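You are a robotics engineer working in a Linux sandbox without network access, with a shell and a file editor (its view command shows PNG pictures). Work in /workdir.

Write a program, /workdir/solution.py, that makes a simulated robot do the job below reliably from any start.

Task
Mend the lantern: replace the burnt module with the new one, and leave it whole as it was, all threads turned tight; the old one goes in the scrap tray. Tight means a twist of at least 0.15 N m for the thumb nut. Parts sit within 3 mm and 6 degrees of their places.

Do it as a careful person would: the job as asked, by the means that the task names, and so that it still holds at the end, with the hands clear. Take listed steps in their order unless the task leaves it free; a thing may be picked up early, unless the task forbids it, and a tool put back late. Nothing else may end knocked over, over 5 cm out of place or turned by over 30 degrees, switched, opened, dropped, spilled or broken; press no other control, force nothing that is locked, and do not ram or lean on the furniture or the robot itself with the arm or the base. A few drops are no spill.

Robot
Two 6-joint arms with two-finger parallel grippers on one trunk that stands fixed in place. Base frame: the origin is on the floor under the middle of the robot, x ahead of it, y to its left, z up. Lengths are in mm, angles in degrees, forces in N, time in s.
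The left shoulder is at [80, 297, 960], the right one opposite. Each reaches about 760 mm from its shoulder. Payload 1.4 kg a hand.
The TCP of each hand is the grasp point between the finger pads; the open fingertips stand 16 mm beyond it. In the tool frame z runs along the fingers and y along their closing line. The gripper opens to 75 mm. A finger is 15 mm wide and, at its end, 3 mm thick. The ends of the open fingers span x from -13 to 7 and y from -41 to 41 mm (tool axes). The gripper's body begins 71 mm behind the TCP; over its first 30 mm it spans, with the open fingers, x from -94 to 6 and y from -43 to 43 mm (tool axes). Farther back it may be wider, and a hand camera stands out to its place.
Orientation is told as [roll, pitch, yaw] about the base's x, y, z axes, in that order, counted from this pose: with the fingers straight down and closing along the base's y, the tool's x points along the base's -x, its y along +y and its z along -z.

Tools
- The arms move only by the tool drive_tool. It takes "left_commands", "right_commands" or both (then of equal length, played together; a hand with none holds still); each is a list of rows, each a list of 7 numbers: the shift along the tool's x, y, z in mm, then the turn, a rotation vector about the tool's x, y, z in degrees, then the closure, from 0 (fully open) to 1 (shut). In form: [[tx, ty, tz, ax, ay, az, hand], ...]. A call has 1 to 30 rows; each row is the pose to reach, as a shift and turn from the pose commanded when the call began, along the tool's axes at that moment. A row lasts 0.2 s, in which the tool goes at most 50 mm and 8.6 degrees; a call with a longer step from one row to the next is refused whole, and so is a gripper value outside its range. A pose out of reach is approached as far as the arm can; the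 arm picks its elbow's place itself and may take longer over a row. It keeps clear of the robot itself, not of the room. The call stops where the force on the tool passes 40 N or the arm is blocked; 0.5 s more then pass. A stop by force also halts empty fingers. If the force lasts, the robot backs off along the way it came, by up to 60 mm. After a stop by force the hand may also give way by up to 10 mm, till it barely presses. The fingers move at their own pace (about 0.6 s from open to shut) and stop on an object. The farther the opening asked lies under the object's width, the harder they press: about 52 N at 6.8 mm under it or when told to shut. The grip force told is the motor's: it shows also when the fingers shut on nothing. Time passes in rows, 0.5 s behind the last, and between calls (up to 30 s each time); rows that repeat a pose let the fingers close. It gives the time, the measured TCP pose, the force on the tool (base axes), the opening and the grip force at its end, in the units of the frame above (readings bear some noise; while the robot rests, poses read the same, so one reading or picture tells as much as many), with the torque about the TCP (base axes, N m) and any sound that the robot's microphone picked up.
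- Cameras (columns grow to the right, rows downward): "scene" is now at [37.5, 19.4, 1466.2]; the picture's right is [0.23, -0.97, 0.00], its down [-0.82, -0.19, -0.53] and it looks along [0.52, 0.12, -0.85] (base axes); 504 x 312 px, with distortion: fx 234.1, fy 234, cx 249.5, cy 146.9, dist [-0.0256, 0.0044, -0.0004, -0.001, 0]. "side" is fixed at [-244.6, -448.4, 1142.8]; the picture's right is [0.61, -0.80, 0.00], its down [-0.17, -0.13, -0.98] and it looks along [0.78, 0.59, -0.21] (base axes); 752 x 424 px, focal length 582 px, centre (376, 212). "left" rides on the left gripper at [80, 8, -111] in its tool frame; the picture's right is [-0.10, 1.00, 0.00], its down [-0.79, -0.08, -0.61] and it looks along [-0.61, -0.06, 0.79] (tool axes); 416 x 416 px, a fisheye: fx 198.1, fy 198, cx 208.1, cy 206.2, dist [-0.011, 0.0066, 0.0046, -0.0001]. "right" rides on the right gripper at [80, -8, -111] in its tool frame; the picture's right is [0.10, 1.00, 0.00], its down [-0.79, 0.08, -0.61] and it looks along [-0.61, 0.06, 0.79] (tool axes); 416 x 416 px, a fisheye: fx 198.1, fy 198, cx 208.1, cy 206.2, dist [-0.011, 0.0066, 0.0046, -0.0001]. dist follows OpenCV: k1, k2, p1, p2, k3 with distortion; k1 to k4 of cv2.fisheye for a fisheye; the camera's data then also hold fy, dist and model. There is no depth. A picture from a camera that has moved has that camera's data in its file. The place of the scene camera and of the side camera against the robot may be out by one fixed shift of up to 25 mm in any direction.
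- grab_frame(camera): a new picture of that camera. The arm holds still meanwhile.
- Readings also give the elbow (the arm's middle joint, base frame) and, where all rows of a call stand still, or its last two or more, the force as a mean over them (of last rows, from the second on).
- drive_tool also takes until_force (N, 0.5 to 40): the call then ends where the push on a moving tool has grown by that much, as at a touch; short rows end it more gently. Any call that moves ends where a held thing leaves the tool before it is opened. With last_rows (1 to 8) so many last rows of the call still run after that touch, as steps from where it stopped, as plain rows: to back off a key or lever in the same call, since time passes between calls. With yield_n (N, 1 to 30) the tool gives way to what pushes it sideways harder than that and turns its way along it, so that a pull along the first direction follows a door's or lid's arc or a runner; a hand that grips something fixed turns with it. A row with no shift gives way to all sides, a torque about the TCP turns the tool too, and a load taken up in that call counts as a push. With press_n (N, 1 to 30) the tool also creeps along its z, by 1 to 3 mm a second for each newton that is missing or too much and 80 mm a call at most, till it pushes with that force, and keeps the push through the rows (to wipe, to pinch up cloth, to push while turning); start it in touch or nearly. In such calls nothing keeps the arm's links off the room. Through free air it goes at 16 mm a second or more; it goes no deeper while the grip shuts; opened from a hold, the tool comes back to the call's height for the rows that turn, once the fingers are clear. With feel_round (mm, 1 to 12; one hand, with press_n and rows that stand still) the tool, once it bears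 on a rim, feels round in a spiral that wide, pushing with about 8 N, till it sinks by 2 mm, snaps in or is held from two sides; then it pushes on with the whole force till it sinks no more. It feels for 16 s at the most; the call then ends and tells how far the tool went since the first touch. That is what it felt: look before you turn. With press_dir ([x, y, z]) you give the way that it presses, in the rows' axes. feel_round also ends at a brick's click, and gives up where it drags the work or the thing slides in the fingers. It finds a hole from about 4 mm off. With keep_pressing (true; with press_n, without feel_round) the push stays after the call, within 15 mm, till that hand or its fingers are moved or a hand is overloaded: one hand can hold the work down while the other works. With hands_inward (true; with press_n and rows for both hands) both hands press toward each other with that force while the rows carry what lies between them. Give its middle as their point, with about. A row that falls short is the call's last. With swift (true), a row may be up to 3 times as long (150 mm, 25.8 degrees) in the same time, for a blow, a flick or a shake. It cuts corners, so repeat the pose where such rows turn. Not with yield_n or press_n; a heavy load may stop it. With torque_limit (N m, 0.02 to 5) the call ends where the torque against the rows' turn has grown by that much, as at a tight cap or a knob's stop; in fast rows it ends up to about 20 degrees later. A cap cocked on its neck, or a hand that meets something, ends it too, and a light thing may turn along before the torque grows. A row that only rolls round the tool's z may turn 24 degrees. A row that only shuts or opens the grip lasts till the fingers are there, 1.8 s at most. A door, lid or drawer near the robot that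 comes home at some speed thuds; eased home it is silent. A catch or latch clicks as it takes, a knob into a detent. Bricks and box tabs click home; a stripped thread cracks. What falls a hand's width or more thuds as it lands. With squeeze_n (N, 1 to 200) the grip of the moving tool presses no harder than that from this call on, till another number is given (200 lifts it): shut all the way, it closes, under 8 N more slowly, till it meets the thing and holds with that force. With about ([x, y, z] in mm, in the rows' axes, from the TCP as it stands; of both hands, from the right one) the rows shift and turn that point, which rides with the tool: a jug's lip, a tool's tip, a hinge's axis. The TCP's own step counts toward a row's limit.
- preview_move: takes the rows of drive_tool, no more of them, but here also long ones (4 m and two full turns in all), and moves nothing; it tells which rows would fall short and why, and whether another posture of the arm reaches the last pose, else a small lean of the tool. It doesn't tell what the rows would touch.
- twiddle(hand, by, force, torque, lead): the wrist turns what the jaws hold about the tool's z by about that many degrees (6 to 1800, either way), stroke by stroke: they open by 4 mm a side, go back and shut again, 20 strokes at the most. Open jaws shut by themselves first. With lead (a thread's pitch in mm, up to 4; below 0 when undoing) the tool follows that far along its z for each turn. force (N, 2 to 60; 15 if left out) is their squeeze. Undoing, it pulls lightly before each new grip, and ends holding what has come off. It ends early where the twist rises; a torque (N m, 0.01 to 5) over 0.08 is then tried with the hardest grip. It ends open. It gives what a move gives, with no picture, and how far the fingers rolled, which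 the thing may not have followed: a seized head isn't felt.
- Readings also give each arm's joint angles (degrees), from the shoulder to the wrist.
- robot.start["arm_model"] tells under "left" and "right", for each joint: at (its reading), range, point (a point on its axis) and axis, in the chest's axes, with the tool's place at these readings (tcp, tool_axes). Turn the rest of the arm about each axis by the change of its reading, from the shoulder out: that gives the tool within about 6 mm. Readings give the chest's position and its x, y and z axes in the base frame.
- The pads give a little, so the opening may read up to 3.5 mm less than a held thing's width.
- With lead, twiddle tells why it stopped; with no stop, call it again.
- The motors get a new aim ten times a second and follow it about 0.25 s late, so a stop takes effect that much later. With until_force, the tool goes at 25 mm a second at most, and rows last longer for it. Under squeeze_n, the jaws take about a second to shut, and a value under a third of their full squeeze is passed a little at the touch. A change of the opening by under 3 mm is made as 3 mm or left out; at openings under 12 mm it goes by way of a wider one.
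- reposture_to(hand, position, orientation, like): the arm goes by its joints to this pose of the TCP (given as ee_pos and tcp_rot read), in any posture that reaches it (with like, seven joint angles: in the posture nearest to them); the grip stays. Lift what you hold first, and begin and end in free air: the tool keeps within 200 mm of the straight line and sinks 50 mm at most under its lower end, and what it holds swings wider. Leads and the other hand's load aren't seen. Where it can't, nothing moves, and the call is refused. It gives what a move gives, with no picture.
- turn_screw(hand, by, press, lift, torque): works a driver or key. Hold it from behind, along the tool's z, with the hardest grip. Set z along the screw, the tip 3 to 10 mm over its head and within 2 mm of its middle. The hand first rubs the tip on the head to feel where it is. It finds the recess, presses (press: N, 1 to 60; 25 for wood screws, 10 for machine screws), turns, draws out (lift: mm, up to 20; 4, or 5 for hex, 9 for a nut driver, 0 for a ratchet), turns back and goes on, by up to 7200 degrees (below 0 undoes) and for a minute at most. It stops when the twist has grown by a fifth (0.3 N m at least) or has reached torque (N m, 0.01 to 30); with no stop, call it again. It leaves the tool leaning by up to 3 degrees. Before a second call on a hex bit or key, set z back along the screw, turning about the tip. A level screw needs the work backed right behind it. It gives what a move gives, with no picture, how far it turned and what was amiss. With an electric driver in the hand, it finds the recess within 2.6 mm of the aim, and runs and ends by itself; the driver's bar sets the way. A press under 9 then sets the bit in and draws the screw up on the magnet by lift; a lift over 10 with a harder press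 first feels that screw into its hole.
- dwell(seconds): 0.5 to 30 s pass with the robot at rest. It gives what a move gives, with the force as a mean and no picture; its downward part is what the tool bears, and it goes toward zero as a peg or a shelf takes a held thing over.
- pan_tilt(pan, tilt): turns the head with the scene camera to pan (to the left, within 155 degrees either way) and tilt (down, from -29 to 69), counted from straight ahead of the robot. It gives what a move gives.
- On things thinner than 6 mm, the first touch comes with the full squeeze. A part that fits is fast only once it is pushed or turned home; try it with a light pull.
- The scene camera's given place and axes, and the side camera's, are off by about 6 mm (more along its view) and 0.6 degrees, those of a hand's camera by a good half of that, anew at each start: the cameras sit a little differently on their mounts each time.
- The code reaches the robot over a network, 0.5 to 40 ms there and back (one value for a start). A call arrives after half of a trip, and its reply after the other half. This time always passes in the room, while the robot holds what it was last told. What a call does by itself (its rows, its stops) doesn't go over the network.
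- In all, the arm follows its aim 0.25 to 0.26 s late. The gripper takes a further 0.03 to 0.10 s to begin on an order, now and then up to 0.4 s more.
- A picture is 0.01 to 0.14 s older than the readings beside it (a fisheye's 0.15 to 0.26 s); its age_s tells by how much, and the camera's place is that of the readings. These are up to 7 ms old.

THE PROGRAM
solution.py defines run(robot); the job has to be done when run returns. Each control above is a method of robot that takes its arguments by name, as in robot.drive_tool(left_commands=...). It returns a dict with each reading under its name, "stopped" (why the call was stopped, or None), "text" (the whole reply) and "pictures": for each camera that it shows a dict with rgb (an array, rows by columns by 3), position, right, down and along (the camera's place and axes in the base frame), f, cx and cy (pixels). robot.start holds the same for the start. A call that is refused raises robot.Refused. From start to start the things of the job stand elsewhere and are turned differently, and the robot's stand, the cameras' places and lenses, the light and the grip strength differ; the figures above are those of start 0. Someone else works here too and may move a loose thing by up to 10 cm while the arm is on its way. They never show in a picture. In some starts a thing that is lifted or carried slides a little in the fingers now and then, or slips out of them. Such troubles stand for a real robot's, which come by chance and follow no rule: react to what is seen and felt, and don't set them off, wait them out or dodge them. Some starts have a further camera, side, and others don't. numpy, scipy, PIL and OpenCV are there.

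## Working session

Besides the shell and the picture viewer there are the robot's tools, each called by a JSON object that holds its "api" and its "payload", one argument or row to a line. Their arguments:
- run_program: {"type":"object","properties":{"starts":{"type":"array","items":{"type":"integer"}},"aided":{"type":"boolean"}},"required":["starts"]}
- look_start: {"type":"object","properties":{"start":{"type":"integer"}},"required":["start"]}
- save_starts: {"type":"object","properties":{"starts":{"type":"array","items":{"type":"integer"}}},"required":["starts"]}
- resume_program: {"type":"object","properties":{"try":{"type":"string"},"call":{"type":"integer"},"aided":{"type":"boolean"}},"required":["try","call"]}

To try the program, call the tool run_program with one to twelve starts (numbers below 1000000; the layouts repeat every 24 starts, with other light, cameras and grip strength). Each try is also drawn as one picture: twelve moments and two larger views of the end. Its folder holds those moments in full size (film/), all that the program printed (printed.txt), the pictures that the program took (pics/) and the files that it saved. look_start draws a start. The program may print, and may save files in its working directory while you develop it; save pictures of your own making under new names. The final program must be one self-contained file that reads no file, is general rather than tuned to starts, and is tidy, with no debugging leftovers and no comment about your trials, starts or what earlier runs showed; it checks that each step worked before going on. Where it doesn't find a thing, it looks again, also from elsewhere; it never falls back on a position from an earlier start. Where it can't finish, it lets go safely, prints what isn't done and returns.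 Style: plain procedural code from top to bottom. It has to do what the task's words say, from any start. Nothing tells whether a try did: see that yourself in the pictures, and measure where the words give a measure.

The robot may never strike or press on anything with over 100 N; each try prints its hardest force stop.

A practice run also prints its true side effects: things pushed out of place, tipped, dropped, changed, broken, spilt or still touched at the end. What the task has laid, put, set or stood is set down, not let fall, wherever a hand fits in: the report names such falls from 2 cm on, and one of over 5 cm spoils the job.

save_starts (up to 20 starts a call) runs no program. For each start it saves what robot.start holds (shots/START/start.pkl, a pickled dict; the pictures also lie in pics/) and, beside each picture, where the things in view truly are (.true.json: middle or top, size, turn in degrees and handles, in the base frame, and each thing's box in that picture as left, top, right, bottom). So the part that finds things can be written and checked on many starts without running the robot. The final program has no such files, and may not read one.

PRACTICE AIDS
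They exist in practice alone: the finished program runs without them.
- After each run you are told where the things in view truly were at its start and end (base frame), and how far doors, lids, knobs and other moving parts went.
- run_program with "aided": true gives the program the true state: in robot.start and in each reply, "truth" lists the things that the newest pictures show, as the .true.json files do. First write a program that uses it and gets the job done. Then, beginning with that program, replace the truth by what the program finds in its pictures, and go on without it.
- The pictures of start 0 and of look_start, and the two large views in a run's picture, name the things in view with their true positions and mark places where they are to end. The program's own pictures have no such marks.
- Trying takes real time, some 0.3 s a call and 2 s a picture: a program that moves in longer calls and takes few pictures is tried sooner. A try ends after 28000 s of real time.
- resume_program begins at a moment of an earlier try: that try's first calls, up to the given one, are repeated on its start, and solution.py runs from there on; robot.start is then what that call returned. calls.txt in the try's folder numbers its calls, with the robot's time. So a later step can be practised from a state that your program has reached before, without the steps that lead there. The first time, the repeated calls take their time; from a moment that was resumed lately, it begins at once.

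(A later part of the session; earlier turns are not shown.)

```bash
cd /workdir; cat src/g_nuts.py src/h_main.py; cat w/mf.sh w/full.py w/dev.py
```

```text
# ---------------------------------------------------------------- the thumb nuts
# A roll is the tool's turn from the middle of the wrist's range; a growing roll undoes a nut.

def nut_grip(job, nut, roll, lift=0.0):
    place = put(job.lantern.pose @ nut.seat, [0, 0, nut.grip + lift])
    return tool_pose(place, outward(job.worker, place) + roll)


def straddle(job, nut, roll):
    """Brings the open fingers down round a nut on its rod."""
    arm = job.worker
    if not job.holding:
        rest(job, job.helper)
    for _ in range(4):
        travel(job, arm, nut_grip(job, nut, roll, 35), nut.wide)
        if in_sight(job, arm, job.lantern, 5):
            if reach_for(job, arm, job.lantern, inv(job.lantern.pose) @ nut_grip(job, nut, roll), 20):
                return
            rise(job, arm, 20)
    raise Trouble("a thumb nut could not be reached")


def swing(job, nut, start, end, width, pace=20.0):
    """Sets the fingers and then rolls the wrist about the nut, by pace degrees a row."""
    count, rate = int(abs(end - start) / pace) + 1, (width < nut.across) * PITCH / 360
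    rolls = [start] * 3 + list(np.linspace(start, end, count + 1)[1:]) + [end]
    path = [nut_grip(job, nut, roll, rate * (roll - start)) for roll in rolls]
    follow(job, job.worker, path, width, swift=pace > 8)


def turn_nut(job, nut, start, end, squeeze=SQUEEZE, pace=20.0):
    """One stroke with the fingers shut on the nut; it counts if they still hold the nut at its end."""
    swing(job, nut, start, end, nut.across - squeeze, pace)
    if abs(opening(job, job.worker) - nut.across) < 4:
        nut.undone += (roll_of(job.worker, true_pose(job, job.worker)) - start) / 360
    nut.seat[2, 3] = np.clip(THREAD_FOOT + PITCH * nut.undone, THREAD_FOOT, THREAD_TOP)
    dress_lantern(job)
    nowrel(job)  #dbg


def swing_back(job, nut, roll):
    """Opens and rolls back for the next stroke; returns how far the lantern has turned meanwhile."""
    arm, before = job.worker, yaw_of(job.lantern.pose)
    start = roll_of(arm, true_pose(job, arm))
    gripping = opening(job, arm) > nut.across - 4
    if gripping:
        swing(job, nut, start, roll, nut.wide)
    if not (gripping and sight(job, arm, job.lantern, stray=2) and miss_of(job, arm, nut_grip(job, nut, roll)) < 7):
        rise(job, arm, 35)
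        straddle(job, nut, roll)
    return wrap(yaw_of(job.lantern.pose) - before)


def hold_lantern(job):
    """The helper grips the nearer end of the hood, so that the lantern cannot turn along with a nut."""
    arm, lantern = job.helper, job.lantern
    known, grip = lantern.pose, holding_grip(arm, lantern.pose)
    end = np.sign(grip[0, 3])
    for out, up, go in ((90, 50, travel), (55, 0, move)):
        go(job, arm, lantern.pose @ pose([out * end, 0, up]) @ grip, FULL_OPENING)
        if not spot(job, arm, lantern, 3):
            raise Trouble("the lantern is out of sight")
    job.holding = move(job, arm, lantern.pose @ grip, step=15)
    set_grip(job, arm, lantern.across - 7, 3)
    lantern.pose, lantern.seen_by = known, None
    if not job.holding or abs(opening(job, arm) - lantern.across) > 4:
        raise Trouble("the lantern could not be held")


def release_lantern(job):
    arm = job.helper
    set_grip(job, arm, FULL_OPENING, 3)
    hand = true_pose(job, arm)
    move(job, arm, pose(-70 * hand[:3, 2] * [1, 1, 0.2]) @ hand, step=15)
    job.holding = False
    rest(job, arm)


def nearness(job, nut, T):
    """1 for the nut at the helper's end of a lantern at T, else -1."""
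    return np.sign(nut.seat[0, 3] * holding_grip(job.helper, T)[0, 3])


def steady(job, nut):
    """Has the helper hold the lantern with this nut at the far end; returns the rolls that keep the hands apart."""
    goal = job.work_place @ upright(0, 0, 0, 180 * (nearness(job, nut, job.work_place) > 0))
    if apart(job.lantern.pose, goal) > 40 or abs(wrap(yaw_of(job.lantern.pose) - yaw_of(goal))) > 15:
        carry_lantern(job, lambda job: goal)
    place = put(job.lantern.pose, nut.seat[:3, 3])
    to_helper = wrap(bearing(job.lantern.pose[:3, 3] - place) - outward(job.worker, place))
    middle = to_helper - 103 * np.sign(to_helper)
    travel(job, job.worker, nut_grip(job, nut, middle, 50), nut.wide)
    hold_lantern(job)
    return middle - HELD_SWING, middle + HELD_SWING


def part_hands(job, nut):
    set_grip(job, job.worker, nut.wide, 3)
    rise(job, job.worker, 40)
    release_lantern(job)


def loosen(job, nut):
    """Undoes a nut that is too stiff to turn without the lantern turning along."""
    low, high = steady(job, nut)
    straddle(job, nut, low)
    for _ in range(4):
        turn_nut(job, nut, low, high, 12, 8.0)
        swing_back(job, nut, low)
    part_hands(job, nut)


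def twist_at(job, nut, roll):
    """Rolls the wrist to there, and reads the torque against doing the nut up."""
    follow(job, job.worker, [nut_grip(job, nut, roll)] * 3)
    return job.reading[job.worker.side + "_wrist_torque"][2]


def tighten(job, nut):
    """Turns a nut step by step, in small steps once it bears, till the twist is well over the one asked for."""
    arm = job.worker
    low, high = steady(job, nut)
    straddle(job, nut, high)
    idle, twist = np.mean([twist_at(job, nut, high - step) for step in (4, 8, 12, 16)]), 0.0
    for _ in range(36):
        roll = roll_of(arm, true_pose(job, arm))
        set_grip(job, arm, nut.across - 12, 3)
        while roll > low + 2 and opening(job, arm) > nut.across - 4 and miss_of(job, arm, nut_grip(job, nut, roll)) < 6:
            roll = max(roll - (16 if twist < BEARING_TWIST else 4), low)
            twist = twist_at(job, nut, roll) - idle
            say('TW', twist)  #dbg
            if twist > TIGHT_TWIST:
                nut.tight = True
                nowrel(job)  #dbg
                return part_hands(job, nut)
        nowrel(job)  #dbg
        swing_back(job, nut, high)
    raise Trouble("a thumb nut did not come tight")


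def height_over_lantern(job, arm):
    """The TCP's height in the lantern's frame, even if the lantern is tipped or lifted."""
    pic = look(job, arm)
    start = inv(pic.place) @ job.lantern.pose
    fit = fit_edges(pic, lambda x: start @ pose(x[:3], turn(x[3:])),
                    lambda T, reach: solid_edges(pic, T, BASE + placed(HOOD, job.hood.seat), reach),
                    np.diag([5, 5, 8, 3, 4, 3]) ** 2.0, (14, 9, 6, 4, 2.5))
    say('  FREE?', fit.x, fit.support, inv(arm.mount @ fit.T)[2, 3])  #dbg
    return inv(arm.mount @ fit.T)[2, 3] if fit.support > job.lantern.enough else 0


def unscrew(job, nut):
    """Spins a loosened nut off its rod, and makes sure that the lantern stays behind."""
    arm = job.worker
    straddle(job, nut, -SWING)
    turn_nut(job, nut, -SWING, 30 - SWING, pace=8.0)
    nut.tight = False
    if swing_back(job, nut, -SWING) > 15:
        rise(job, arm, 35)
        loosen(job, nut)
        straddle(job, nut, -SWING)
    for _ in range(22):
        turn_nut(job, nut, -SWING, SWING)
        if nut.undone > THREAD_TURNS + 0.3 and close_on(job, arm, nut, job.lantern.pose @ nut.seat):
            rise(job, arm, 13, 3)
            if height_over_lantern(job, arm) > THREAD_TOP + nut.grip + 6:
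                nut.undone = THREAD_TURNS
                return lift(job, arm, OVER_RODS)
            move(job, arm, nut_grip(job, nut, SWING), step=3)
            leave_fitted(job)
        swing_back(job, nut, -SWING)
    raise Trouble("a thumb nut did not come off")


def screw_on(job, nut):
    """Sets a nut on its rod and spins it down till it is about a turn from tight."""
    arm = job.worker
    fetch(job, nut)
    put_in(job, [tool_yaw(inv(job.lantern.pose) @ nut_grip(job, nut, SWING)) - tool_yaw(inv(nut.held))])
    arm.load, nut.held, nut.fitted = None, None, True
    for _ in range(12):
        turn_nut(job, nut, SWING, -SWING)
        if swing_back(job, nut, SWING) < -20 or nut.undone < 1:
            break
    rise(job, arm, 35)


# ---------------------------------------------------------------- the job

def bring_near(job):
    """Takes the lantern to where both arms reach it, and shows it to the helper."""
    carry_lantern(job, work_place)
    job.work_place = job.lantern.pose
    inspect(job, job.helper, job.lantern)
    job.lantern.pose, job.lantern.seen_by = job.work_place, None


def put_back(job):
    carry_lantern(job, lambda job: job.home)


def remove(job, part):
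    if part.fitted:
        unscrew(job, part) if part in job.nuts else take_out(job, part)
    if job.worker.load:
        park(job, job.worker)


def discard(job):
    if job.burnt.fitted:
        take_out(job, job.burnt, MODULE_LEAN)
    scrap(job)


def persist(job, step, *arguments):
    step(job, *arguments)


def mend(job):
    persist(job, survey)
    persist(job, bring_near)
    for part in (*job.nuts, job.hood, job.globe, job.reflector):
        persist(job, remove, part)
    persist(job, discard)
    for part in (job.module, job.reflector, job.globe, job.hood):
        persist(job, refit, part)
    for nut in job.nuts:
        persist(job, screw_on, nut)
    for nut in sorted(job.nuts, key=lambda nut: nearness(job, nut, job.lantern.pose)):
        persist(job, tighten, nut)
    persist(job, put_back)
    for arm in job.arms:
        rest(job, arm)


def begin(robot):
    job = Box(robot=robot, reading=robot.start, head_shift=np.zeros(3), home=None, holding=False, scrapped=False)
    job.arms = [make_arm(job, side) for side in ("left", "right")]
    make_things(job)
    return job


#!/bin/bash
# mf.sh until [resume_run skip] : builds the staged development program
cd /workdir; cat src/0_head.py src/[a-y]_*.py w/dev.py > w/lib.py
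CALL=0; [ -n "$2" ] && CALL=$(grep "^STATE s$3 " runs/$2/log.txt | awk '{print $NF}')
(cat w/lib.py; echo "UNTIL,RESUME,SKIP,CALL=${1:-99},'$2',${3:-0},$CALL"; cat w/full.py) > solution.py; python3 -m py_compile solution.py; echo call $CALL
import traceback
_persist=persist;_ST=[0]
def persist(job,step,*a):
    _ST[0]+=1
    if _ST[0]<=SKIP: return
    if _ST[0]>UNTIL: raise KeyboardInterrupt
    say('STEP',_ST[0],step.__name__,[getattr(x,'name',getattr(x,'__name__','')) for x in a],'t',job.reading.get('t'))
    _persist(job,step,*a);nowall(job);save_state(job,'s%d'%_ST[0])
def run(robot):
    if RESUME:
        job=load_state(robot,RESUME,'s%d'%SKIP);_LOG[1]=CALL;job.reading=dict(job.reading,**{k:v for k,v in robot.start.items() if k!='pictures'})
    else: job=begin(robot)
    try: mend(job);say('DONE',job.reading['t']);print('done')
    except KeyboardInterrupt: say('UNTIL')
    except Exception as e: say("FAIL",repr(e),[(f.name,f.lineno) for f in traceback.extract_tb(e.__traceback__)][4:]);print('FAIL step',_ST[0],repr(e)[:150])
# development helpers, appended to the library for experiments
import pickle, time, os
np.set_printoptions(precision=2,suppress=True,linewidth=190)
_LOG=[None,0,0]
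def say(*a):
    if _LOG[0] is None: _LOG[0]=open('log.txt','w')
    print(*[round(float(v),2) if isinstance(v,(float,np.floating)) else v for v in a],file=_LOG[0],flush=True)
def trace(job,arm,rows):
    r=job.reading;h=arm.side;_LOG[1]+=1
    extra=[l for l in r['text'].split('\n') if not l.startswith(('left_','right_','t:','chest','head','left joints','right joints'))]
    T=true_pose(job,arm)
    say('  .',_LOG[1],'t',r['t'],len(rows),h[0],T[:3,3].round(1),round(tool_yaw(T),1),'F',r[h+'_ft_force'],r[h+'_wrist_torque'],'o',r[h+'_opening'],r[h+'_grasp_force'],extra or '')
def keep(job,arm,reply,pic):
    _LOG[1]+=1;_LOG[2]=_LOG[1];job.truth=reply.get('truth',[])
    os.makedirs('k',exist_ok=True);pic.n=_LOG[1]
    pickle.dump(dict(raw=list(reply['pictures'].values())[0],truth=job.truth,reading=_pack(job.reading,{}),arm=arm and vars(_pack(arm,{})),things={t.name+str(i):(t.pose,t.held,t.fitted) for i,t in enumerate(job.things)},place=pic.place,tool=getattr(pic,'tool',None),width=getattr(pic,'width',None)),open('k/%03d.pkl'%_LOG[1],'wb'))
def truth(job,*names):
    for t in job.truth:
        if t['name'] in names and 'centre' in t: say('      TRUE',t['name'],t['centre'],t['yaw'],t['tilt'],t['foot_top_z'])
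def _pack(o,memo):
    import types
    if isinstance(o,Box) or isinstance(o,types.SimpleNamespace):
        if id(o) not in memo:
            memo[id(o)]=n=types.SimpleNamespace() if isinstance(o,Box) else Box()
            vars(n).update({k:_pack(v,memo) for k,v in vars(o).items() if k!='robot'})
        return memo[id(o)]
    return [_pack(v,memo) for v in o] if isinstance(o,list) else {k:v for k,v in o.items() if k!='pictures'} if isinstance(o,dict) else o
def save_state(job,name='state'):
    pickle.dump(vars(_pack(job,{})),open('%s.pkl'%name,'wb'));say('STATE',name,'after call',_LOG[1])
def load_state(robot,run,name='state'):
    import types
    job=_pack(types.SimpleNamespace(**pickle.load(open(f'/workdir/runs/{run}/{name}.pkl','rb'))),{});job.robot=robot;return job
def now(job,*names):
    job.truth=job.reading.get('truth',[])
    say('      NOW',*['%s %s %s t%s f%s;'%(t['name'][-6:],','.join(str(int(v)) for v in t['centre']),int(t['yaw']),t['tilt'],int(t['foot_top_z'][0])) for t in job.truth if t['name'] in names and 'centre' in t])
def load_pic_state(robot,run,n):
    d=pickle.load(open(f'/workdir/runs/{run}/k/%03d.pkl'%n,'rb'));_LOG[1]=n
    return Box(robot=robot,reading=d['reading'],arm=Box(**d['arm']))
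def seen(job,arm,thing,pic,fit):
    if job is not None: say('  SEE',getattr(pic,'n',0),getattr(thing,'name',''),'rms',fit.rms,'sup',int(fit.support),'/',fit.count,'dq',fit.x[:6],'dW',fit.x[6:],'->',(thing.pose@upright(fit.x[6],fit.x[7],0,fit.x[8]))[:2,3].round(1),round(yaw_of(thing.pose)+fit.x[8],1))
def seen_held(job,arm,part,pic,fit):
    if job is not None:
        H=arm.mount@fit.T;say('  HELD',getattr(pic,'n',0),part.name,'rms',fit.rms,'sup',int(fit.support),'/',fit.count,'dx',fit.x,'at',H[:3,3].round(1),'tilt',round(180-tilt_of(H),1))
NAMES={'new module':['new module'],'burnt module':['burnt module'],'hood':['lantern hood'],'globe':['lantern globe'],'reflector':['cone reflector'],'thumb nut':['thumb nut'],'lantern':['lantern base']}
def count_call(): _LOG[1]+=1
def nowrel(job):
    T={}
    for t in job.reading.get('truth',[]):
        if 'centre' in t: T.setdefault(t['name'],[]).append(t)
    if 'lantern base' not in T: return
    b=T['lantern base'][0];h=T.get('lantern hood',[b])[0]
    say('   REL base',b['centre'][:2],b['yaw'],b['tilt'],'hood',h['foot_top_z'],h['tilt'],'nuts',[(n['centre'][:2],wrap(n['yaw']-b['yaw']),n['foot_top_z'][0]) for n in T.get('thumb nut',[]) if n['foot_top_z'][0]>800])
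def nowall(job): now(job,*sum(NAMES.values(),[]),'scrap tray')
```

```bash
cd /workdir; cat src/c_cam.py src/d_see.py; cat w/lg.sh w/tw.sh w/v.py
```

```text
# ---------------------------------------------------------------- pictures

def camera_place(raw):
    return pose(raw["position"], squared(np.column_stack([raw["right"], raw["down"], raw["along"]])))


def develop(raw):
    """A picture with its lens, and maps that tell how far each pixel is of a colour."""
    rgb = cv2.GaussianBlur(raw["rgb"].astype(np.float32), (0, 0), 0.6)
    pic = Box(rgb=rgb, raw=raw["rgb"], focal=np.array([raw["f"], raw.get("fy", raw["f"])]), centre=np.array([raw["cx"], raw["cy"]]),
              lens=np.array(raw.get("dist", np.zeros(5))), fisheye=raw.get("model") == "fisheye",
              place=camera_place(raw))
    r, g, b = np.moveaxis(rgb, 2, 0)
    total = r + g + b + 12
    pic.green = ramp((g - r) / total, 0.04, 0.10)
    warm = ramp((r - g) / total, 0.07, 0.15) * ramp(total, 90, 130)
    pic.orange = warm * ramp((g - b) / total, 0.03, 0.08)
    pic.red = ramp((r - g) / total, 0.15, 0.25) * ramp((g - b) / total, 0.08, 0.04)
    pic.level = np.median(g[pic.green > 0.9]) if (pic.green > 0.9).any() else 130.0
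    pic.dark = ramp(np.maximum(r, g) / pic.level, 0.85, 0.65) * (1 - pic.green) * (1 - warm)
    pic.coloured = np.maximum(pic.green, warm)
    pic.grey = (1 - pic.coloured) * (1 - pic.dark)
    pic.not_grey = 1 - pic.grey
    pic.pale = ramp(rgb.min(2) / pic.level, 0.58, 1.3)
    pic.yellow = (np.minimum(r, g) - b) / total
    lines = cv2.morphologyEx(rgb.min(2) / pic.level, cv2.MORPH_TOPHAT, np.ones((7, 7), np.uint8))
    pic.glass = cv2.dilate(ramp(lines, 0.06, 0.25), np.ones((3, 3), np.uint8))
    pic.hidden = np.zeros_like(total)
    pic.not_pale, pic.not_orange, pic.not_green = 1 - pic.pale, 1 - pic.orange, 1 - pic.green
    return pic


def project(pic, points):
    """Pixels of points in the camera's frame."""
    x, y, z, k = points[..., 0], points[..., 1], points[..., 2], pic.lens
    if pic.fisheye:
        radius = np.hypot(x, y) + 1e-9
        angle = np.arctan2(radius, z)
        s = angle * angle
        scale = angle * (1 + s * (k[0] + s * (k[1] + s * (k[2] + s * k[3])))) / radius
        u, v = x * scale, y * scale
    else:
        x, y = x / np.maximum(z, 1), y / np.maximum(z, 1)
        s = np.minimum(x * x + y * y, 4)
        scale = 1 + s * (k[0] + s * (k[1] + s * k[4]))
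        u = x * scale + 2 * k[2] * x * y + k[3] * (s + 2 * x * x)
        v = y * scale + k[2] * (s + 2 * y * y) + 2 * k[3] * x * y
    return np.stack([u, v], -1) * pic.focal + pic.centre


def sample(image, pixels):
    grid = np.atleast_2d(pixels).astype(np.float32)
    grid = grid[None] if grid.ndim == 2 else grid
    values = cv2.remap(image, grid[..., 0], grid[..., 1], cv2.INTER_LINEAR, borderMode=cv2.BORDER_CONSTANT)
    return values[0] if np.ndim(pixels) < 3 else values


def paint(pic, pixels, grow=0):
    mask = np.zeros(pic.rgb.shape[:2], np.uint8)
    polygon = [np.round(np.clip(pixels, -2000, 2000) * 8).astype(np.int32)]
    cv2.fillPoly(mask, polygon, 1, shift=3)
    if grow:
        cv2.polylines(mask, polygon, True, 1, 2 * grow, shift=3)
    return mask.astype(np.float32)


def outline(pic, T, solid):
    """Points along the silhouette of a convex solid, their pixels and their outward normals."""
    points = put(T, solid)
    ahead = points.mean(0) / np.linalg.norm(points.mean(0))
    across = np.cross([0, 1, 0], ahead)
    across /= np.linalg.norm(across)
    flat = np.column_stack([points @ across, points @ np.cross(ahead, across)]) / np.maximum(points @ ahead, 1)[:, None]
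    hull = cv2.convexHull((flat * 1000).astype(np.float32), returnPoints=False)[:, 0]
    hull = np.r_[hull, hull[0]]
    length = np.r_[0, np.cumsum(np.linalg.norm(np.diff(project(pic, points[hull]), axis=0), axis=1) + 1e-6)]
    marks = np.linspace(0, length[-1], int(np.clip(length[-1] / 2.5, 24, 300)), endpoint=False)
    rim = np.column_stack([np.interp(marks, length, solid[hull, i]) for i in range(3)])
    pixels = project(pic, put(T, rim))
    return rim, pixels, normals_of(np.roll(pixels, -1, 0) - np.roll(pixels, 1, 0))


def normals_of(tangents):
    return np.column_stack([tangents[:, 1], -tangents[:, 0]]) / (np.linalg.norm(tangents, axis=1)[:, None] + 1e-9)


def find_edges(pic, pixels, normals, inside, outside, reach):
    """Along each normal, the place where the one colour gives way to the other, and its trust."""
    along = np.arange(-reach - 3, reach + 3.01, 0.5)
    grid = pixels[:, None] + along[None, :, None] * normals[:, None]
    colour, count = sample(pic.rgb, grid), len(along) - 12
    match = sample(inside, grid)[:, 1:1 + count] * sample(outside, grid)[:, 11:11 + count]
    slope = np.linalg.norm(colour[:, 8:8 + count] - colour[:, 4:4 + count], axis=2)
    best = (match * slope / (1 + (along[6:-6] / (reach + 1)) ** 2)).argmax(1)
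    each = np.arange(len(pixels))
    window = colour[each[:, None], best[:, None] + np.arange(13)]
    beyond = window[:, 10:].mean(1)
    contrast = window[:, :3].mean(1) - beyond
    share = np.einsum("ijk,ik->ij", window - beyond[:, None], contrast) / ((contrast ** 2).sum(1)[:, None] + 1e-6)
    fine = 0.5 * (share[:, 3:10].sum(1) - 3.5)
    trust = match[each, best] * ramp(np.linalg.norm(contrast, axis=1), 15, 40) * (np.abs(fine) < 1.2)
    return pixels + (along[6 + best] + fine)[:, None] * normals, trust


def find_ridges(pic, pixels, normals, reach):
    """Along each normal, the middle of a thin pale line, and its trust."""
    along = np.arange(-reach - 4, reach + 4.01, 0.5)
    shade = sample(pic.rgb.min(2) / pic.level, pixels[:, None] + along[None, :, None] * normals[:, None])
    core = (shade[:, 6:-10] + shade[:, 8:-8] + shade[:, 10:-6]) / 3
    height = core - np.maximum(shade[:, :-16], shade[:, 16:])
    best = (height / (1 + (along[8:-8] / (reach + 1)) ** 2)).argmax(1)
    each = np.arange(len(pixels))
    window = shade[each[:, None], best[:, None] + np.arange(17)]
    window = np.maximum(window - window[:, 8:9] + 0.6 * np.abs(height[each, best])[:, None], 0)[:, 2:-2]
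    fine = 0.5 * (window @ np.arange(-6, 7)) / (window.sum(1) + 1e-6)
    return pixels + (along[8 + best] + fine)[:, None] * normals, ramp(height[each, best], 0.06, 0.2)


def fit_edges(pic, place_of, measure, spread, reaches):
    """Fits the numbers x so that the model at place_of(x) lies on the picture's edges.

    measure(T, reach) gives model points, edge pixels, normals and trust; spread is the covariance of x before the fit.
    """
    x, prior = np.zeros(len(spread)), np.linalg.inv(spread)
    for reach in reaches:
        points, edges, normals, trust = measure(place_of(x), reach)

        def misses(values):
            return ((project(pic, put(place_of(values), points)) - edges) * normals).sum(1)

        slopes = np.column_stack([(misses(x + 0.01 * unit) - misses(x - 0.01 * unit)) / 0.02 for unit in np.eye(len(x))])
        for width in (reach, reach / 3, reach / 4):
            miss = misses(x)
            weight = 2 * trust / (1 + (miss / width) ** 2)
            normal = slopes.T @ (slopes * weight[:, None]) + prior
            x = x - np.linalg.solve(normal, slopes.T @ (weight * miss) + prior @ x)
    miss = misses(x)
    return Box(x=x, T=place_of(x), support=float((trust * (np.abs(miss) < 0.8)).sum()), count=len(miss),
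               rms=float(np.sqrt((weight * miss ** 2).sum() / (weight.sum() + 1e-9))), spread=np.linalg.inv(normal))


def solid_edges(pic, T, faces, reach):
    """Edges of solids given as (points, colour inside, colour outside), the nearer ones last."""
    cover, found = pic.hidden, []
    for solid, inside, outside in reversed(faces):
        rim, pixels, normals = outline(pic, T, solid)
        shown = sample(cover, pixels) < 0.5
        if inside == "glass":
            edges, trust = find_ridges(pic, pixels, normals, reach)
        else:
            edges, trust = find_edges(pic, pixels, normals, getattr(pic, inside), getattr(pic, outside), reach)
            cover = np.maximum(cover, paint(pic, pixels, 2))
        found.append((rim, edges, normals, trust * shown))
    return [np.concatenate(column) for column in zip(*found)]


def finger_edge(width):
    """Points along both fingers' outlines in the tool's frame, and the way the outline runs there."""
    counts = [10, 8, 4, 2, 2, 10, 14, 5]
    points = np.vstack([a + np.outer((np.arange(n) + 0.5) / n, b - a) for a, b, n in zip(FINGER, FINGER[1:], counts)])
    ways = np.repeat(np.diff(FINGER, axis=0), counts, 0)
    points, mirror = points + [0, width / 2, 0], np.array([1, -1, 1])
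    return np.vstack([points, points * mirror]), np.vstack([ways, -ways * mirror])


def finger_mask(pic, arm, width):
    """Where the gripper hides the room in its own camera."""
    seen = inv(arm.mount)
    mask = paint(pic, project(pic, put(seen, GRIPPER_EDGE)), 2)
    for side in (1, -1):
        rim = np.vstack([[-70, 0, -50], FINGER, [5, 30, -70], [5, 0, -75]]) + [0, width / 2, 0]
        mask = np.maximum(mask, paint(pic, project(pic, put(seen, rim * [1, side, 1])), 2))
    return mask


def look(job, arm):
    """A picture from the hand's camera, with the tool's pose as far as it is known."""
    reply = job.robot.grab_frame(camera=arm.side)
    pic = develop(reply["pictures"][arm.side])
    pic.tool, pic.width = true_pose(job, arm), opening(job, arm)
    if pic.width > 70 and arm.mounted < 85:
        fit = fit_mount(arm, pic)
        say('  MOUNT', arm.side, fit.x, fit.support, fit.rms)  #dbg
        if fit.support > max(arm.mounted, 50):
            arm.mount, arm.mounted = inv(fit.T), fit.support
    pic.place = pic.tool @ arm.mount
    pic.hidden = finger_mask(pic, arm, pic.width)
    keep(job, arm, reply, pic)  #dbg
    return pic


def fit_mount(arm, pic):
    """Finds how the camera sits on the hand from the outline of the open fingers."""
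    points, ways = finger_edge(pic.width)
    nominal = arm.mount[:3, :3]
    place = np.array([80, 8 if arm.side == "left" else -8, -111.3])

    def measure(T, reach):
        pixels = project(pic, put(T, points))
        normals = normals_of(project(pic, put(T, points + 0.01 * ways)) - pixels)
        edges, trust = find_edges(pic, pixels, normals, pic.dark, pic.coloured, reach)
        return points, edges, normals, trust

    return fit_edges(pic, lambda x: inv(pose(place + x[:3], turn(x[3:]) @ nominal)), measure,
                     np.diag([4, 4, 4, 0.3, 0.3, 0.3]) ** 2, (14, 9, 6, 4, 3, 2))


# ---------------------------------------------------------------- the things
# Each thing's frame stands at the middle of its foot.

BASE = [(prism([(7.3, 62.2, 36.25, 24.8), (43.4, 62.2, 36.25, 24.8), (46, 60.4, 34.4, 23)]), "orange", "green")]
SEAT = [(lathe([(46, 24.8), (50.4, 24.8), (52, 23.3)]), "dark", "orange")]
ROD_TIPS = [(lathe([(117.5, 2.5), (128, 2.5)], (x, 0)), "pale", "coloured") for x in RODS]
HOOD = [(prism([(8.3, 61.2, 29.25, 22.5), (11.1, 61.2, 29.25, 22.5)]), "orange", "green")]
NUT = [(lathe([(5, 12.1), (15, 12.1)]), "dark", "coloured")]
GLOBE = [(lathe([(0.5, 27.7)]), "glass", "green"), (lathe([(64, 27.7)]), "glass", "green")]
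REFLECTOR = [(lathe([(8, 23.3), (16, 9)]), "pale", "not_pale")]
MODULE = [(lathe([(0, 20), (11, 20)]), "grey", "not_grey"), (lathe([(30, 7), (40, 7)]), "grey", "not_grey")]
BURNT = [(lathe([(0, 20), (11, 20)]), "not_green", "green")]
TRAY = [(prism([(1, 59, 49, 8), (26, 60, 50, 8)]), "red", "green")]


def placed(faces, T):
    return [(put(T, solid), inside, outside) for solid, inside, outside in faces]


def make_thing(name, faces, size, enough, grip=0, across=0, wide=FULL_OPENING, seat=(0, 0), entry=0):
    """size: half length, half width, height. enough: edge points that show it. grip: the TCP's height over its foot.

    across: the opening that holds it. wide: the opening that passes it. seat: x and z of its place in the lantern.
    entry: the height in the lantern at which it meets what guides it.
    """
    return Box(name=name, faces=faces, size=size, enough=enough, grip=grip, across=across, wide=wide, entry=entry,
               seat=pose([seat[0], 0, seat[1]]), round=size[0] == size[1], pose=None, held=None, seen_by=None,
               fitted=seat[1] > 0, undone=0.0, tight=True)


def make_things(job):
    job.lantern = make_thing("lantern", [], (62, 36, 135), 45, 126, 57.3)
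    job.tray = make_thing("scrap tray", TRAY, (66, 56, 26), 30)
    job.nuts = [make_thing("thumb nut", NUT, (12, 12, 15), 16, 20, 22, 44, (x, THREAD_FOOT), 128) for x in RODS]
    job.hood = make_thing("hood", HOOD, (61, 29, 31), 50, 22, 57.3, 75, (0, 104), 121.5)
    job.globe = make_thing("globe", GLOBE, (28.5, 28.5, 64), 35, 54, 56, 75, (0, 46), 74)
    job.reflector = make_thing("reflector", REFLECTOR, (23, 23, 16), 25, 18, 45, 62, (0, 63), 92)
    job.burnt = make_thing("burnt module", BURNT, (20, 20, 40), 20, 34, 13, 36, (0, 52), 60)
    job.module = make_thing("new module", MODULE, (20, 20, 40), 22, 34, 13, 36, (0, 52), 60)
    job.module.fitted = False
    job.things = [job.lantern, job.tray, *job.nuts, job.hood, job.globe, job.reflector, job.burnt, job.module]
    dress_lantern(job)


def dress_lantern(job):
    """Sets the lantern's model to the parts that are on it."""
    faces = list(BASE)
    if job.hood.fitted:
        faces += placed(HOOD, job.hood.seat)
    elif not job.reflector.fitted:
        faces += SEAT
    for nut, tip in zip(job.nuts, ROD_TIPS):
        faces += placed(NUT, nut.seat) if nut.fitted else [tip]
    job.lantern.faces = faces


# ---------------------------------------------------------------- finding things

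def likeness(pic, thing, T, shifts):
    """How well the picture shows the thing, from 0 to 1, at each of some small shifts from T."""
    camera, nearer, score, total = inv(pic.place), [], 0, 0
    for solid, inside, _ in reversed(thing.faces):
        rim, pixels, normals = outline(pic, camera @ T, solid)
        weight, few = len(rim), slice(None, None, len(rim) // 30 + 1)
        shown = [all(cv2.pointPolygonTest(other, pixel, True) < -2 for other in nearer) for pixel in pixels[few].tolist()]
        nearer.append(pixels.astype(np.float32))
        rim, normals, colour = rim[few][shown], normals[few][shown], getattr(pic, inside)
        if len(rim):
            pixels, within = (project(pic, put(camera, put(T, points) + shifts[:, None]))
                              for points in (rim, 0.75 * rim + 0.25 * solid.mean(0)))
            depth, height = (0, 5) if inside == "glass" else (1.7, 2.2)
            match = sample(colour, pixels - depth * normals) * (1 - sample(pic.hidden, pixels))
            match *= sample(pic.green if thing.round else 1 - colour, pixels + height * normals)
            filled = 1 if inside == "glass" else sample(colour, within).mean(1)
            score, total = score + weight * np.mean(shown) * match.mean(1) * filled, total + weight * np.mean(shown)
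    return score / total


def search(pic, thing, around, within, count=4):
    """The poses on the bench, near a place, at which the picture best shows the thing."""
    camera, found = inv(pic.place), []
    step = 2.0 * np.linalg.norm(put(camera, [*around, BENCH])) / pic.focal[0]
    marks = np.arange(-50 + step / 2, 50 + step / 2, step)
    shifts = np.array([(x, y, 0) for x in marks for y in marks])
    tiles = np.arange(-round(within / 100), round(within / 100) + 1) * 100
    for tile in (around + np.array([x, y]) for x in tiles for y in tiles):
        if put(camera, [*tile, BENCH])[2] > 50:
            for yaw in [0] if thing.round else range(0, 180, 10):
                score = likeness(pic, thing, upright(*tile, BENCH, yaw), shifts)
                found.append((score.max(), upright(*(tile + shifts[score.argmax(), :2]), BENCH, yaw)))
    best = []
    for score, T in sorted(found, key=lambda item: -item[0]):
        if score > 0.1 and len(best) < count and all(apart(T, other) > 1.5 * thing.size[1] + 10 for _, other in best):
            best.append((score, T))
    return best


def apart(A, B):
    return float(np.linalg.norm(A[:2, 3] - B[:2, 3]))


def sight(job, arm, thing, pic=None, stray=0.5, reaches=(12, 7, 4, 2.5)):
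    """Looks at a thing that stands on the bench, and corrects its place and the arm's joint offsets together.

    stray tells how far (mm, degrees) it may have moved since the last look.
    """
    pic = pic or look(job, arm)
    spread = arm.spread.copy()
    spread[:6, :6] += np.diag(0.04 ** 2 + 0.25 ** 2 * np.minimum(arm.travel / 15, 1))
    if arm.watched is not thing or thing.seen_by is not arm:
        spread[6:], spread[:, 6:], stray = 0, 0, max(stray, 5)
    spread[6:, 6:] += np.eye(3) * stray ** 2
    q = true_joints(job, arm)

    def place_of(x):
        return inv(forward(arm, q + x[:6]) @ arm.mount) @ thing.pose @ upright(x[6], x[7], 0, x[8])

    fit = fit_edges(pic, place_of, lambda T, reach: solid_edges(pic, T, thing.faces, reach), spread, reaches)
    seen(job, arm, thing, pic, fit)  #dbg
    if fit.support < thing.enough * (0.5 if arm.load else 1):
        return False
    arm.offset, arm.spread, arm.travel, arm.watched = arm.offset + fit.x[:6], fit.spread, np.zeros(6), thing
    turned = stripe_turn(pic, fit.T) + fit.x[8] if thing is job.module else 0 if thing.round else fit.x[8]
    thing.pose, thing.seen_by = thing.pose @ upright(fit.x[6], fit.x[7], 0, turned), arm
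    return True


def sight_held(job, arm, pic, slip=0.5, reaches=(6, 4, 2.5)):
    """Finds how the load sits between the fingers; slip is how far (mm, degrees) it may have shifted."""
    part, from_camera = arm.load, inv(arm.mount)
    fit = fit_edges(pic, lambda x: from_camera @ pose(x[:3], turn(x[3:])) @ part.held,
                    lambda T, reach: solid_edges(pic, T, part.faces, reach),
                    np.diag([slip, 0.4, slip, 0.3, slip, 0.4]) ** 2, reaches)
    seen_held(job, arm, part, pic, fit)  #dbg
    if fit.support >= part.enough / 2:
        part.held = arm.mount @ fit.T
    for solid, inside, _ in part.faces:
        if inside != "glass":
            pic.hidden = np.maximum(pic.hidden, paint(pic, outline(pic, from_camera @ part.held, solid)[1], 2))
    return fit.support >= part.enough / 2


def candidates(job, pic, thing, around, within):
    """The likely poses of a thing in a picture, best first, leaving out places where other things stand."""
    found = [(score, T) for score, T in search(pic, thing, around, within, 8) if score > 0.22
             and all(beside(other, T[:3, 3]) > 0 for other in standing(job, [thing]))]
    say('  SEARCH', thing.name, [(round(float(score), 2), T[:2, 3].round(), round(yellowness(pic, T), 2)) for score, T in found])  #dbg
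    if thing is job.module:
        found = [(score, T) for score, T in found if yellowness(pic, T) > 0.05]
    return [T for _, T in found[:3]]


def yellowness(pic, T):
    """How yellow the picture is where a new module at T would show its strips."""
    points = put(inv(pic.place) @ T, [(x, y, z) for x in (-6, 0, 6) for y in (-6, 0, 6) for z in (18, 24, 30)])
    return float(np.percentile(sample(pic.yellow * pic.not_green * pic.not_orange, project(pic, points)), 85))


def spot(job, arm, thing, stray=0.5):
    """Sights a thing, and seeks it round about if it is not where it was thought to be."""
    pic, last = look(job, arm), thing.pose
    if stray < 10 and sight(job, arm, thing, pic, stray):
        return True
    for T in candidates(job, pic, thing, last[:2, 3], 100):
        turned = 0 if thing.round else wrap(yaw_of(T) - yaw_of(last), 180)
        thing.pose, thing.seen_by = upright(*T[:3, 3], yaw_of(last) + turned), None
        if sight(job, arm, thing, pic, 20):
            return True
    thing.pose = last
    return False


def stripe_turn(pic, T):
    """By how much the module at T is turned, up to quarter turns: its pin holes lie under the gaps between its strips."""
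    offsets = np.radians(np.arange(-54, 55, 3.0))
    angles = offsets + np.radians(bearing(inv(T)[:3, 3]))
    points = np.array([np.column_stack([7 * np.cos(angles), 7 * np.sin(angles), np.full(len(angles), z)]) for z in range(16, 31, 2)])
    yellow = sample(pic.yellow, project(pic, put(T, points))).mean(0)
    waves = np.column_stack([np.cos(4 * angles), np.sin(4 * angles), np.ones(len(angles)), offsets ** 2])
    return bearing(-np.linalg.lstsq(waves, yellow, rcond=None)[0]) / 4


def plan_view(pic, image, z=BENCH):
    """A picture's map of the level z: one cell for each point of GRID."""
    points = put(inv(pic.place), np.dstack([GRID, np.full(GRID.shape[:2], z)]))
    pixels = project(pic, points)
    pixels[points[..., 2] < 0.3 * np.linalg.norm(points, axis=2)] = -10
    return sample(image, pixels)


#!/bin/bash
# lg.sh run [grep -v pattern] : compact log
grep -v "${2:-^$}" /workdir/runs/$1/log.txt | sed 's/\[ */[/g; s/  */ /g; s/, /,/g; s/np.float64//g' | cut -c1-${3:-150}
#!/bin/bash
/workdir/w/lg.sh $1 '^$' 250 | sed -n '/STEP .* tighten/,$p' | awk '/^TW/{printf "%d ",$2*100} /REL/{sub(/hood.*nuts/,"");gsub(/\.0/,"");print} /STEP|FAIL|DONE/{print}'
import sys;sys.path.insert(0,'/workdir/w')
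from off import *
run=sys.argv[1];ims=[]
for n in sys.argv[2:]:
    d=pickle.load(open(f'/workdir/runs/{run}/k/%03d.pkl'%int(n),'rb'));im=np.ascontiguousarray(d['raw']['rgb'][...,::-1])
    if im.shape[0]==416: im=cv2.resize(im[30:330,58:358],None,fx=1.4,fy=1.4,interpolation=cv2.INTER_CUBIC)
    cv2.putText(im,n,(3,14),0,.5,(0,255,255));ims.append(im)
sheet(ims,min(len(ims),3))
```

```bash
cd /workdir; cat w/off.py; ls runs | tail -8; ls runs/039*; nproc; free -g
```

```text
import sys;sys.path.insert(0,'/workdir/w')
from lib import *
from scipy.optimize import least_squares
def load(run,n):
    d=pickle.load(open(f'/workdir/runs/{run}/k/%03d.pkl'%n,'rb'));pic=develop(d['raw']);arm=Box(**d['arm'])
    pic.tool,pic.width,pic.n=d['tool'],d['width'],n;pic.place=pic.tool@arm.mount;pic.hidden=finger_mask(pic,arm,pic.width);pic.truth=d['truth'];pic.arm=arm;pic.reading=d['reading']
    return pic
def tr(pic,name,k=0):
    t=[t for t in pic.truth if t['name']==name and 'centre' in t][k];return upright(*t['centre'][:2],t['foot_top_z'][0],t['yaw'])
def fit6(pic,T0,faces,sig=(6,6,3,1,1,3),reaches=(10,6,4,2.5,2.5),mid=60):
    return fit_edges(pic,lambda x:T0@pose([0,0,mid])@pose(x[:3],turn(x[3:]))@pose([0,0,-mid]),lambda T,r:solid_edges(pic,T,faces,r),np.diag(sig)**2.,reaches)
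def draw(pic,items,box=(110,70,300,300),sc=3):
    im=cv2.resize(np.ascontiguousarray(pic.raw[box[1]:box[3],box[0]:box[2],::-1]),None,fx=sc,fy=sc,interpolation=cv2.INTER_CUBIC)
    for T,solid in items:
        px=outline(pic,T,solid)[1] if len(solid)>8 else project(pic,put(T,solid))
        for p in (px-box[:2]+.5)*sc-.5: cv2.circle(im,tuple(np.round(p*8).astype(int)),6,(255,0,255),-1,cv2.LINE_AA,3)
    cv2.putText(im,str(pic.n),(3,14),0,.5,(0,255,255));return im
def sheet(ims,cols,out='/workdir/w/a.png'):
    h,w=max(i.shape[0] for i in ims),max(i.shape[1] for i in ims)
    W=np.zeros((h*((len(ims)+cols-1)//cols),w*cols,3),np.uint8)
    for k,im in enumerate(ims): W[h*(k//cols):h*(k//cols)+im.shape[0],w*(k%cols):w*(k%cols)+im.shape[1]]=im
    cv2.imwrite(out,W)
037_start0
038_start0
039_start1
039_start16
039_start23
039_start3
039_start5
039_start8
runs/039_start1:
calls.txt
film
film.png
k
log.txt
pics
printed.txt
s1.pkl
s10.pkl
s11.pkl
s12.pkl
s13.pkl
s14.pkl
s15.pkl
s16.pkl
s17.pkl
s2.pkl
s3.pkl
s4.pkl
s5.pkl
s6.pkl
s7.pkl
s8.pkl
s9.pkl
solution.py

runs/039_start16:
calls.txt
film
film.png
k
log.txt
pics
printed.txt
s1.pkl
s10.pkl
s2.pkl
s3.pkl
s4.pkl
s5.pkl
s6.pkl
s7.pkl
s8.pkl
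s9.pkl
solution.py

runs/039_start23:
calls.txt
film
film.png
k
log.txt
pics
printed.txt
s1.pkl
s10.pkl
s11.pkl
s12.pkl
s13.pkl
s14.pkl
s2.pkl
s3.pkl
s4.pkl
s5.pkl
s6.pkl
s7.pkl
s8.pkl
s9.pkl
solution.py

runs/039_start3:
calls.txt
film
film.png
k
log.txt
pics
printed.txt
s1.pkl
s10.pkl
s11.pkl
s12.pkl
s13.pkl
s14.pkl
s15.pkl
s16.pkl
s17.pkl
s2.pkl
s3.pkl
s4.pkl
s5.pkl
s6.pkl
s7.pkl
s8.pkl
s9.pkl
solution.py

runs/039_start5:
calls.txt
film
film.png
k
log.txt
pics
printed.txt
s1.pkl
s10.pkl
s11.pkl
s12.pkl
s13.pkl
s14.pkl
s15.pkl
s16.pkl
s2.pkl
s3.pkl
s4.pkl
s5.pkl
s6.pkl
s7.pkl
s8.pkl
s9.pkl
solution.py

runs/039_start8:
calls.txt
film
film.png
k
log.txt
pics
printed.txt
s1.pkl
s10.pkl
s11.pkl
s12.pkl
s13.pkl
s14.pkl
s2.pkl
s3.pkl
s4.pkl
s5.pkl
s6.pkl
s7.pkl
s8.pkl
s9.pkl
solution.py
2
               total        used        free      shared  buff/cache   available
Mem:               3           0           3           0           0           3
Swap:              0           0           0
```

```bash
cd /workdir; for s in 1 3 5 8 16 23; do echo == $s; w/lg.sh 039_start$s | grep "^STEP\|^FAIL\|^DONE" | awk '{printf "%s ", ($1=="STEP"? $2":"$NF : $0)} END{print ""}'; done; w/lg.sh 039_start5 '^$' 230 | sed -n '/STEP 17/,$p' | grep -v "HELD\|SEARCH" | head -60
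```

```text
== 1
1:0.0 2:43.1 3:74.6 4:187.6 5:289.4 6:310.3 7:330.1 8:349.3 9:398.5 10:465.1 11:493.9 12:520.3 13:547.2 14:649.2 15:739.9 16:886.7 17:1012.0 DONE 1038.4 
== 3
1:0.0 2:35.4 3:68.0 4:181.5 5:283.9 6:306.4 7:328.9 8:349.3 9:370.2 10:416.4 11:443.4 12:471.3 13:503.2 14:592.9 15:682.0 16:824.1 17:935.8 DONE 963.9 
== 5
1:0.0 2:52.6 3:86.9 4:198.8 5:301.8 6:322.1 7:341.6 8:363.1 9:410.9 10:441.4 11:467.0 12:491.0 13:516.8 14:604.0 15:694.2 16:836.2 17:940.1 FAIL Trouble('the lantern could not be moved') [('put_back',1479),('carry_lantern',1143)] 
== 8
1:0.0 2:42.7 3:77.4 4:189.5 5:289.9 6:310.9 7:330.6 8:352.6 9:377.1 10:414.8 11:444.9 12:469.7 13:500.1 14:588.9 15:684.1 FAIL Trouble('the lantern is out of sight') [('tighten',1402),('steady',1373),('hold_lantern',1342)] 
== 16
1:0.0 2:55.8 3:87.9 4:200.5 5:302.1 6:324.4 7:346.9 8:367.1 9:419.1 10:486.3 11:514.8 FAIL Trouble('the globe did not go in') [('refit',1242),('put_in',1223)] 
== 23
1:0.0 2:34.8 3:67.8 4:177.5 5:278.0 6:297.0 7:317.1 8:336.6 9:358.0 10:383.5 11:408.8 12:434.9 13:459.2 14:547.3 15:635.2 FAIL Trouble('the lantern is out of sight') [('tighten',1402),('steady',1373),('hold_lantern',1342)] 
STEP 17 put_back [] t 940.1
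 . 593 t 943.9 16 l [369.9 160. 925.4] 67.3 F [-1.6,1.9,-0.5] [-0.04,0.0,-0.02] o 74.6 0.1 
 SEE 594 lantern rms 0.24 sup 190 / 291 dq [-0.02 0.04 0.18 -0.15 -0.46 0.2 ] dW [0.11 -0.8 0.38] -> [372.3 162.8] -112.2
 . 595 t 945.9 7 l [369.8 158.8 897.5] 67.6 F [-1.6,-0.3,0.6] [0.05,0.0,0.05] o 74.6 0.1 
 SEE 596 lantern rms 0.26 sup 211 / 319 dq [-0.04 -0.12 0.07 0.11 0.02 -0.13] dW [0.37 -0.26 0.26] -> [371.9 162.5] -112.0
 . 597 t 948.1 8 l [370.7 158.5 866.5] 68.2 F [-0.5,-0.2,0.4] [0.03,0.0,0.03] o 74.6 0.1 
 SEE 598 lantern rms 0.33 sup 230 / 353 dq [-0.01 0. 0.04 0.01 -0.01 0.02] dW [0.11 0.13 -0.03] -> [372. 162.4] -112.0
 . 599 t 949.5 3 l [370.3 158.9 865.6] 68.1 F [0.1,-1.4,2.3] [0.35,0.1,0.04] o 57.0 53.2 
 . 600 t 950.8 4 l [362.4 161.6 875. ] 68.2 F [1.1,-1.0,-9.7] [0.0,0.0,-0.03] o 57.0 53.2 
 . 601 t 955.4 20 l [487.1 57.2 876.9] -64.0 F [-5.9,4.6,-9.0] [0.0,0.0,0.04] o 57.0 53.4 
 . 602 t 957.7 9 l [481.6 60.4 872. ] -64.0 F [1.3,0.2,5.4] [-0.12,-0.13,0.02] o 57.0 53.7 
 . 603 t 959.5 3 l [481.4 61.6 872.3] -63.9 F [-0.3,0.3,-0.2] [0.01,0.02,0.01] o 74.8 0.1 ["left hand out of reach,approached as far as the arm can: row 1 (row 1: the arm can't take that pose from this posture; short by 0.0 mm and
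 . 604 t 960.8 4 l [501.1 49.3 914.2] -64.0 F [3.7,-0.9,2.6] [-0.01,0.04,-0.03] o 74.8 0.1 
 SEE 605 lantern rms 0.27 sup 203 / 330 dq [0.12 0.17 -0.31 -0.45 0.11 -0.88] dW [1.55 0.05 -1.13] -> [476. 62.7] 114.7
 . 606 t 961.8 2 l [487.5 53.8 914.2] -65.6 F [-5.2,2.3,-2.5] [-0.05,-0.06,-0.01] o 74.8 0.1 
 SEE 607 lantern rms 0.33 sup 196 / 326 dq [-0.01 0.89 1.13 0.41 0.03 0.01] dW [-2.39 -1.15 0.04] -> [478. 61.] 114.7
 . 608 t 963.8 7 l [493. 50.9 893.5] -65.2 F [-2.0,-0.1,1.6] [0.06,0.02,0.01] o 74.8 0.1 
 SEE 609 lantern rms 0.37 sup 200 / 347 dq [0. -0.59 -1.04 -0.15 0.05 0.02] dW [1.24 0.78 -0.06] -> [476.8 61.8] 114.6
 . 610 t 966.0 8 l [493.7 53. 895. ] -65.2 F [-0.1,-0.2,2.3] [0.03,0.01,0.02] o 74.8 0.1 
 SEE 611 lantern rms 0.36 sup 204 / 349 dq [-0.01 0.02 -0.05 0.14 0. 0.06] dW [0.33 0.3 0.02] -> [476.4 62. ] 114.7
 . 612 t 968.2 8 l [493.9 54.3 895. ] -65.4 F [-0.6,0.4,1.1] [0.03,0.01,0.02] o 74.8 0.0 
 SEE 613 lantern rms 0.36 sup 200 / 348 dq [-0.02 -0. -0.06 0.09 -0.04 0.06] dW [0.15 0.21 0.06] -> [476.1 62. ] 114.7
 . 614 t 970.4 8 l [493.9 52.1 873.5] -65.5 F [0.0,0.3,4.9] [0.0,0.15,0.01] o 75.0 0.5 
 . 615 t 971.5 3 l [493.9 52.1 873.5] -65.5 F [-0.1,-0.2,5.3] [-0.03,0.19,0.02] o 75.0 0.1 
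 . 616 t 972.6 3 l [511. 39.8 902.9] -65.6 F [-7.2,4.0,-2.4] [-0.05,-0.02,0.0] o 74.8 0.0 
 . 617 t 973.8 3 l [491.2 55.9 916.1] -65.3 F [0.5,0.3,-0.5] [-0.02,-0.02,-0.02] o 74.8 0.0 
 SEE 618 lantern rms 0.33 sup 185 / 318 dq [-0.02 0.09 -0.03 -0.22 -0.15 0. ] dW [-0.05 1.54 -0.18] -> [474.8 61.3] 114.5
 . 619 t 976.0 8 l [492.5 54.5 896.5] -65.3 F [-0.4,0.1,0.7] [0.01,-0.01,0.03] o 74.8 0.0 
 SEE 620 lantern rms 0.34 sup 205 / 343 dq [0.1 -0.22 0.25 0.21 0.07 -0.05] dW [0.37 -0.55 0.08] -> [475.1 61.9] 114.6
 . 621 t 978.2 8 l [491.5 55.2 897.8] -65.4 F [-0.5,-0.5,0.9] [0.03,-0.01,0.03] o 74.8 0.0 
 SEE 622 lantern rms 0.33 sup 203 / 342 dq [0. 0.03 0. -0.02 0.06 -0.02] dW [0.05 -0.03 -0.05] -> [475.1 61.9] 114.6
 . 623 t 980.4 8 l [491.7 55.2 897.4] -65.5 F [-1.2,0.3,0.4] [0.03,0.0,0.05] o 74.8 0.1 
 SEE 624 lantern rms 0.33 sup 200 / 342 dq [0. 0.01 0.01 0. -0.01 0.01] dW [0.01 -0.01 -0.02] -> [475.1 62. ] 114.6
 . 625 t 982.6 8 l [493.2 54.5 873.6] -65.4 F [-1.1,-0.1,2.9] [0.0,0.12,0.01] o 74.8 0.1 
 . 626 t 983.7 3 l [493.3 54.6 873.6] -65.4 F [-2.2,0.6,4.0] [-0.01,0.11,0.01] o 74.8 0.1 
 . 627 t 984.9 3 l [510. 42.2 905.4] -65.6 F [-2.7,1.8,-1.8] [-0.04,-0.02,-0.04] o 74.8 0.1 
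 . 628 t 986.0 3 l [492. 55.7 916.6] -65.4 F [4.8,-1.6,0.8] [-0.04,-0.01,-0.02] o 74.8 0.1 
 SEE 629 lantern rms 0.33 sup 195 / 317 dq [-0.01 0.03 0.03 0.02 0.01 -0. ] dW [-0.51 1.87 -0.16] -> [473.6 60.7] 114.4
 . 630 t 988.2 8 l [490.3 54.4 896. ] -65.7 F [0.5,-0.8,0.9] [0.03,0.05,0.03] o 74.8 0.1 
 SEE 631 lantern rms 0.33 sup 212 / 344 dq [0.12 -0.15 0.15 -0.06 -0.03 -0.02] dW [0.21 -0.66 0.11] -> [474.2 61.2] 114.5
 . 632 t 990.4 8 l [491.7 54.7 896.7] -65.5 F [3.0,-3.1,1.7] [0.05,0.07,0.07] o 74.8 0.0 
 SEE 633 lantern rms 0.34 sup 200 / 344 dq [0. -0.01 0.02 0.01 0.02 -0. ] dW [-0.03 -0.04 -0.03] -> [474.2 61.2] 114.5
 . 634 t 992.6 8 l [490.8 56.2 895.9] -65.2 F [-2.6,0.5,0.9] [0.04,-0.01,0.02] o 74.8 0.0 
 SEE 635 lantern rms 0.34 sup 201 / 342 dq [0. -0.02 -0.03 -0. 0. 0. ] dW [0.04 -0. -0.05] -> [474.2 61.2] 114.4
 . 636 t 994.8 8 l [491.7 52.2 874. ] -65.5 F [0.1,0.2,3.3] [-0.01,0.15,0.04] o 75.0 0.1 
 . 637 t 995.9 3 l [491.7 52.2 874. ] -65.5 F [-1.0,-1.2,5.5] [0.01,0.16,0.04] o 74.8 0.0 
 . 638 t 997.1 3 l [508.1 40. 905.4] -65.8 F [-3.9,2.4,-1.0] [-0.04,-0.01,-0.04] o 74.8 0.0 
 . 639 t 998.2 3 l [488.3 54.9 916.5] -65.5 F [3.0,-1.7,-0.2] [-0.03,0.03,0.03] o 74.8 0.0 
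 SEE 640 lantern rms 0.34 sup 186 / 317 dq [-0. 0.07 0.02 -0.04 0.08 0.01] dW [-0.25 1.01 -0.14] -> [473.4 60.6] 114.3
 . 641 t 1000.4 8 l [490.4 55.3 897.5] -65.9 F [-0.1,-0.4,1.7] [0.03,0.03,0.05] o 74.8 0.1 
 SEE 642 lantern rms 0.34 sup 196 / 342 dq [0.09 -0.11 0.12 -0.07 -0.05 0.01] dW [0.1 -0.49 0.09] -> [473.8 60.9] 114.4
 . 643 t 1002.6 8 l [490.1 55. 896.9] -65.7 F [0.3,-0.3,1.3] [0.04,0.02,0.06] o 74.8 0.1 
 SEE 644 lantern rms 0.33 sup 197 / 342 dq [-0.01 0.01 0.01 -0. -0.01 -0. ] dW [-0.03 0.03 0.07] -> [473.8 60.8] 114.5
 . 645 t 1004.8 8 l [490.3 55. 894.4] -65.8 F [-2.3,0.4,0.2] [0.03,-0.01,0.04] o 74.8 0.0 
 SEE 646 lantern rms 0.34 sup 200 / 345 dq [0.02 -0.04 0.03 -0.01 0.05 -0.02] dW [-0.11 -0.17 -0.09] -> [474. 60.8] 114.4
 . 647 t 1007.0 8 l [490.4 52.5 873.4] -65.4 F [0.5,-1.0,5.4] [-0.03,0.16,0.0] o 75.0 0.0 
 . 648 t 1008.1 3 l [490.4 52.5 873.3] -65.5 F [1.4,-0.6,5.9] [-0.03,0.17,0.01] o 75.0 0.1 
 . 649 t 1009.3 3 l [507.9 39.6 903.9] -65.6 F [-0.8,0.6,0.0] [-0.02,0.0,0.01] o 74.8 0.0 
FAIL Trouble('the lantern could not be moved') [('put_back',1479),('carry_lantern',1143)]
```

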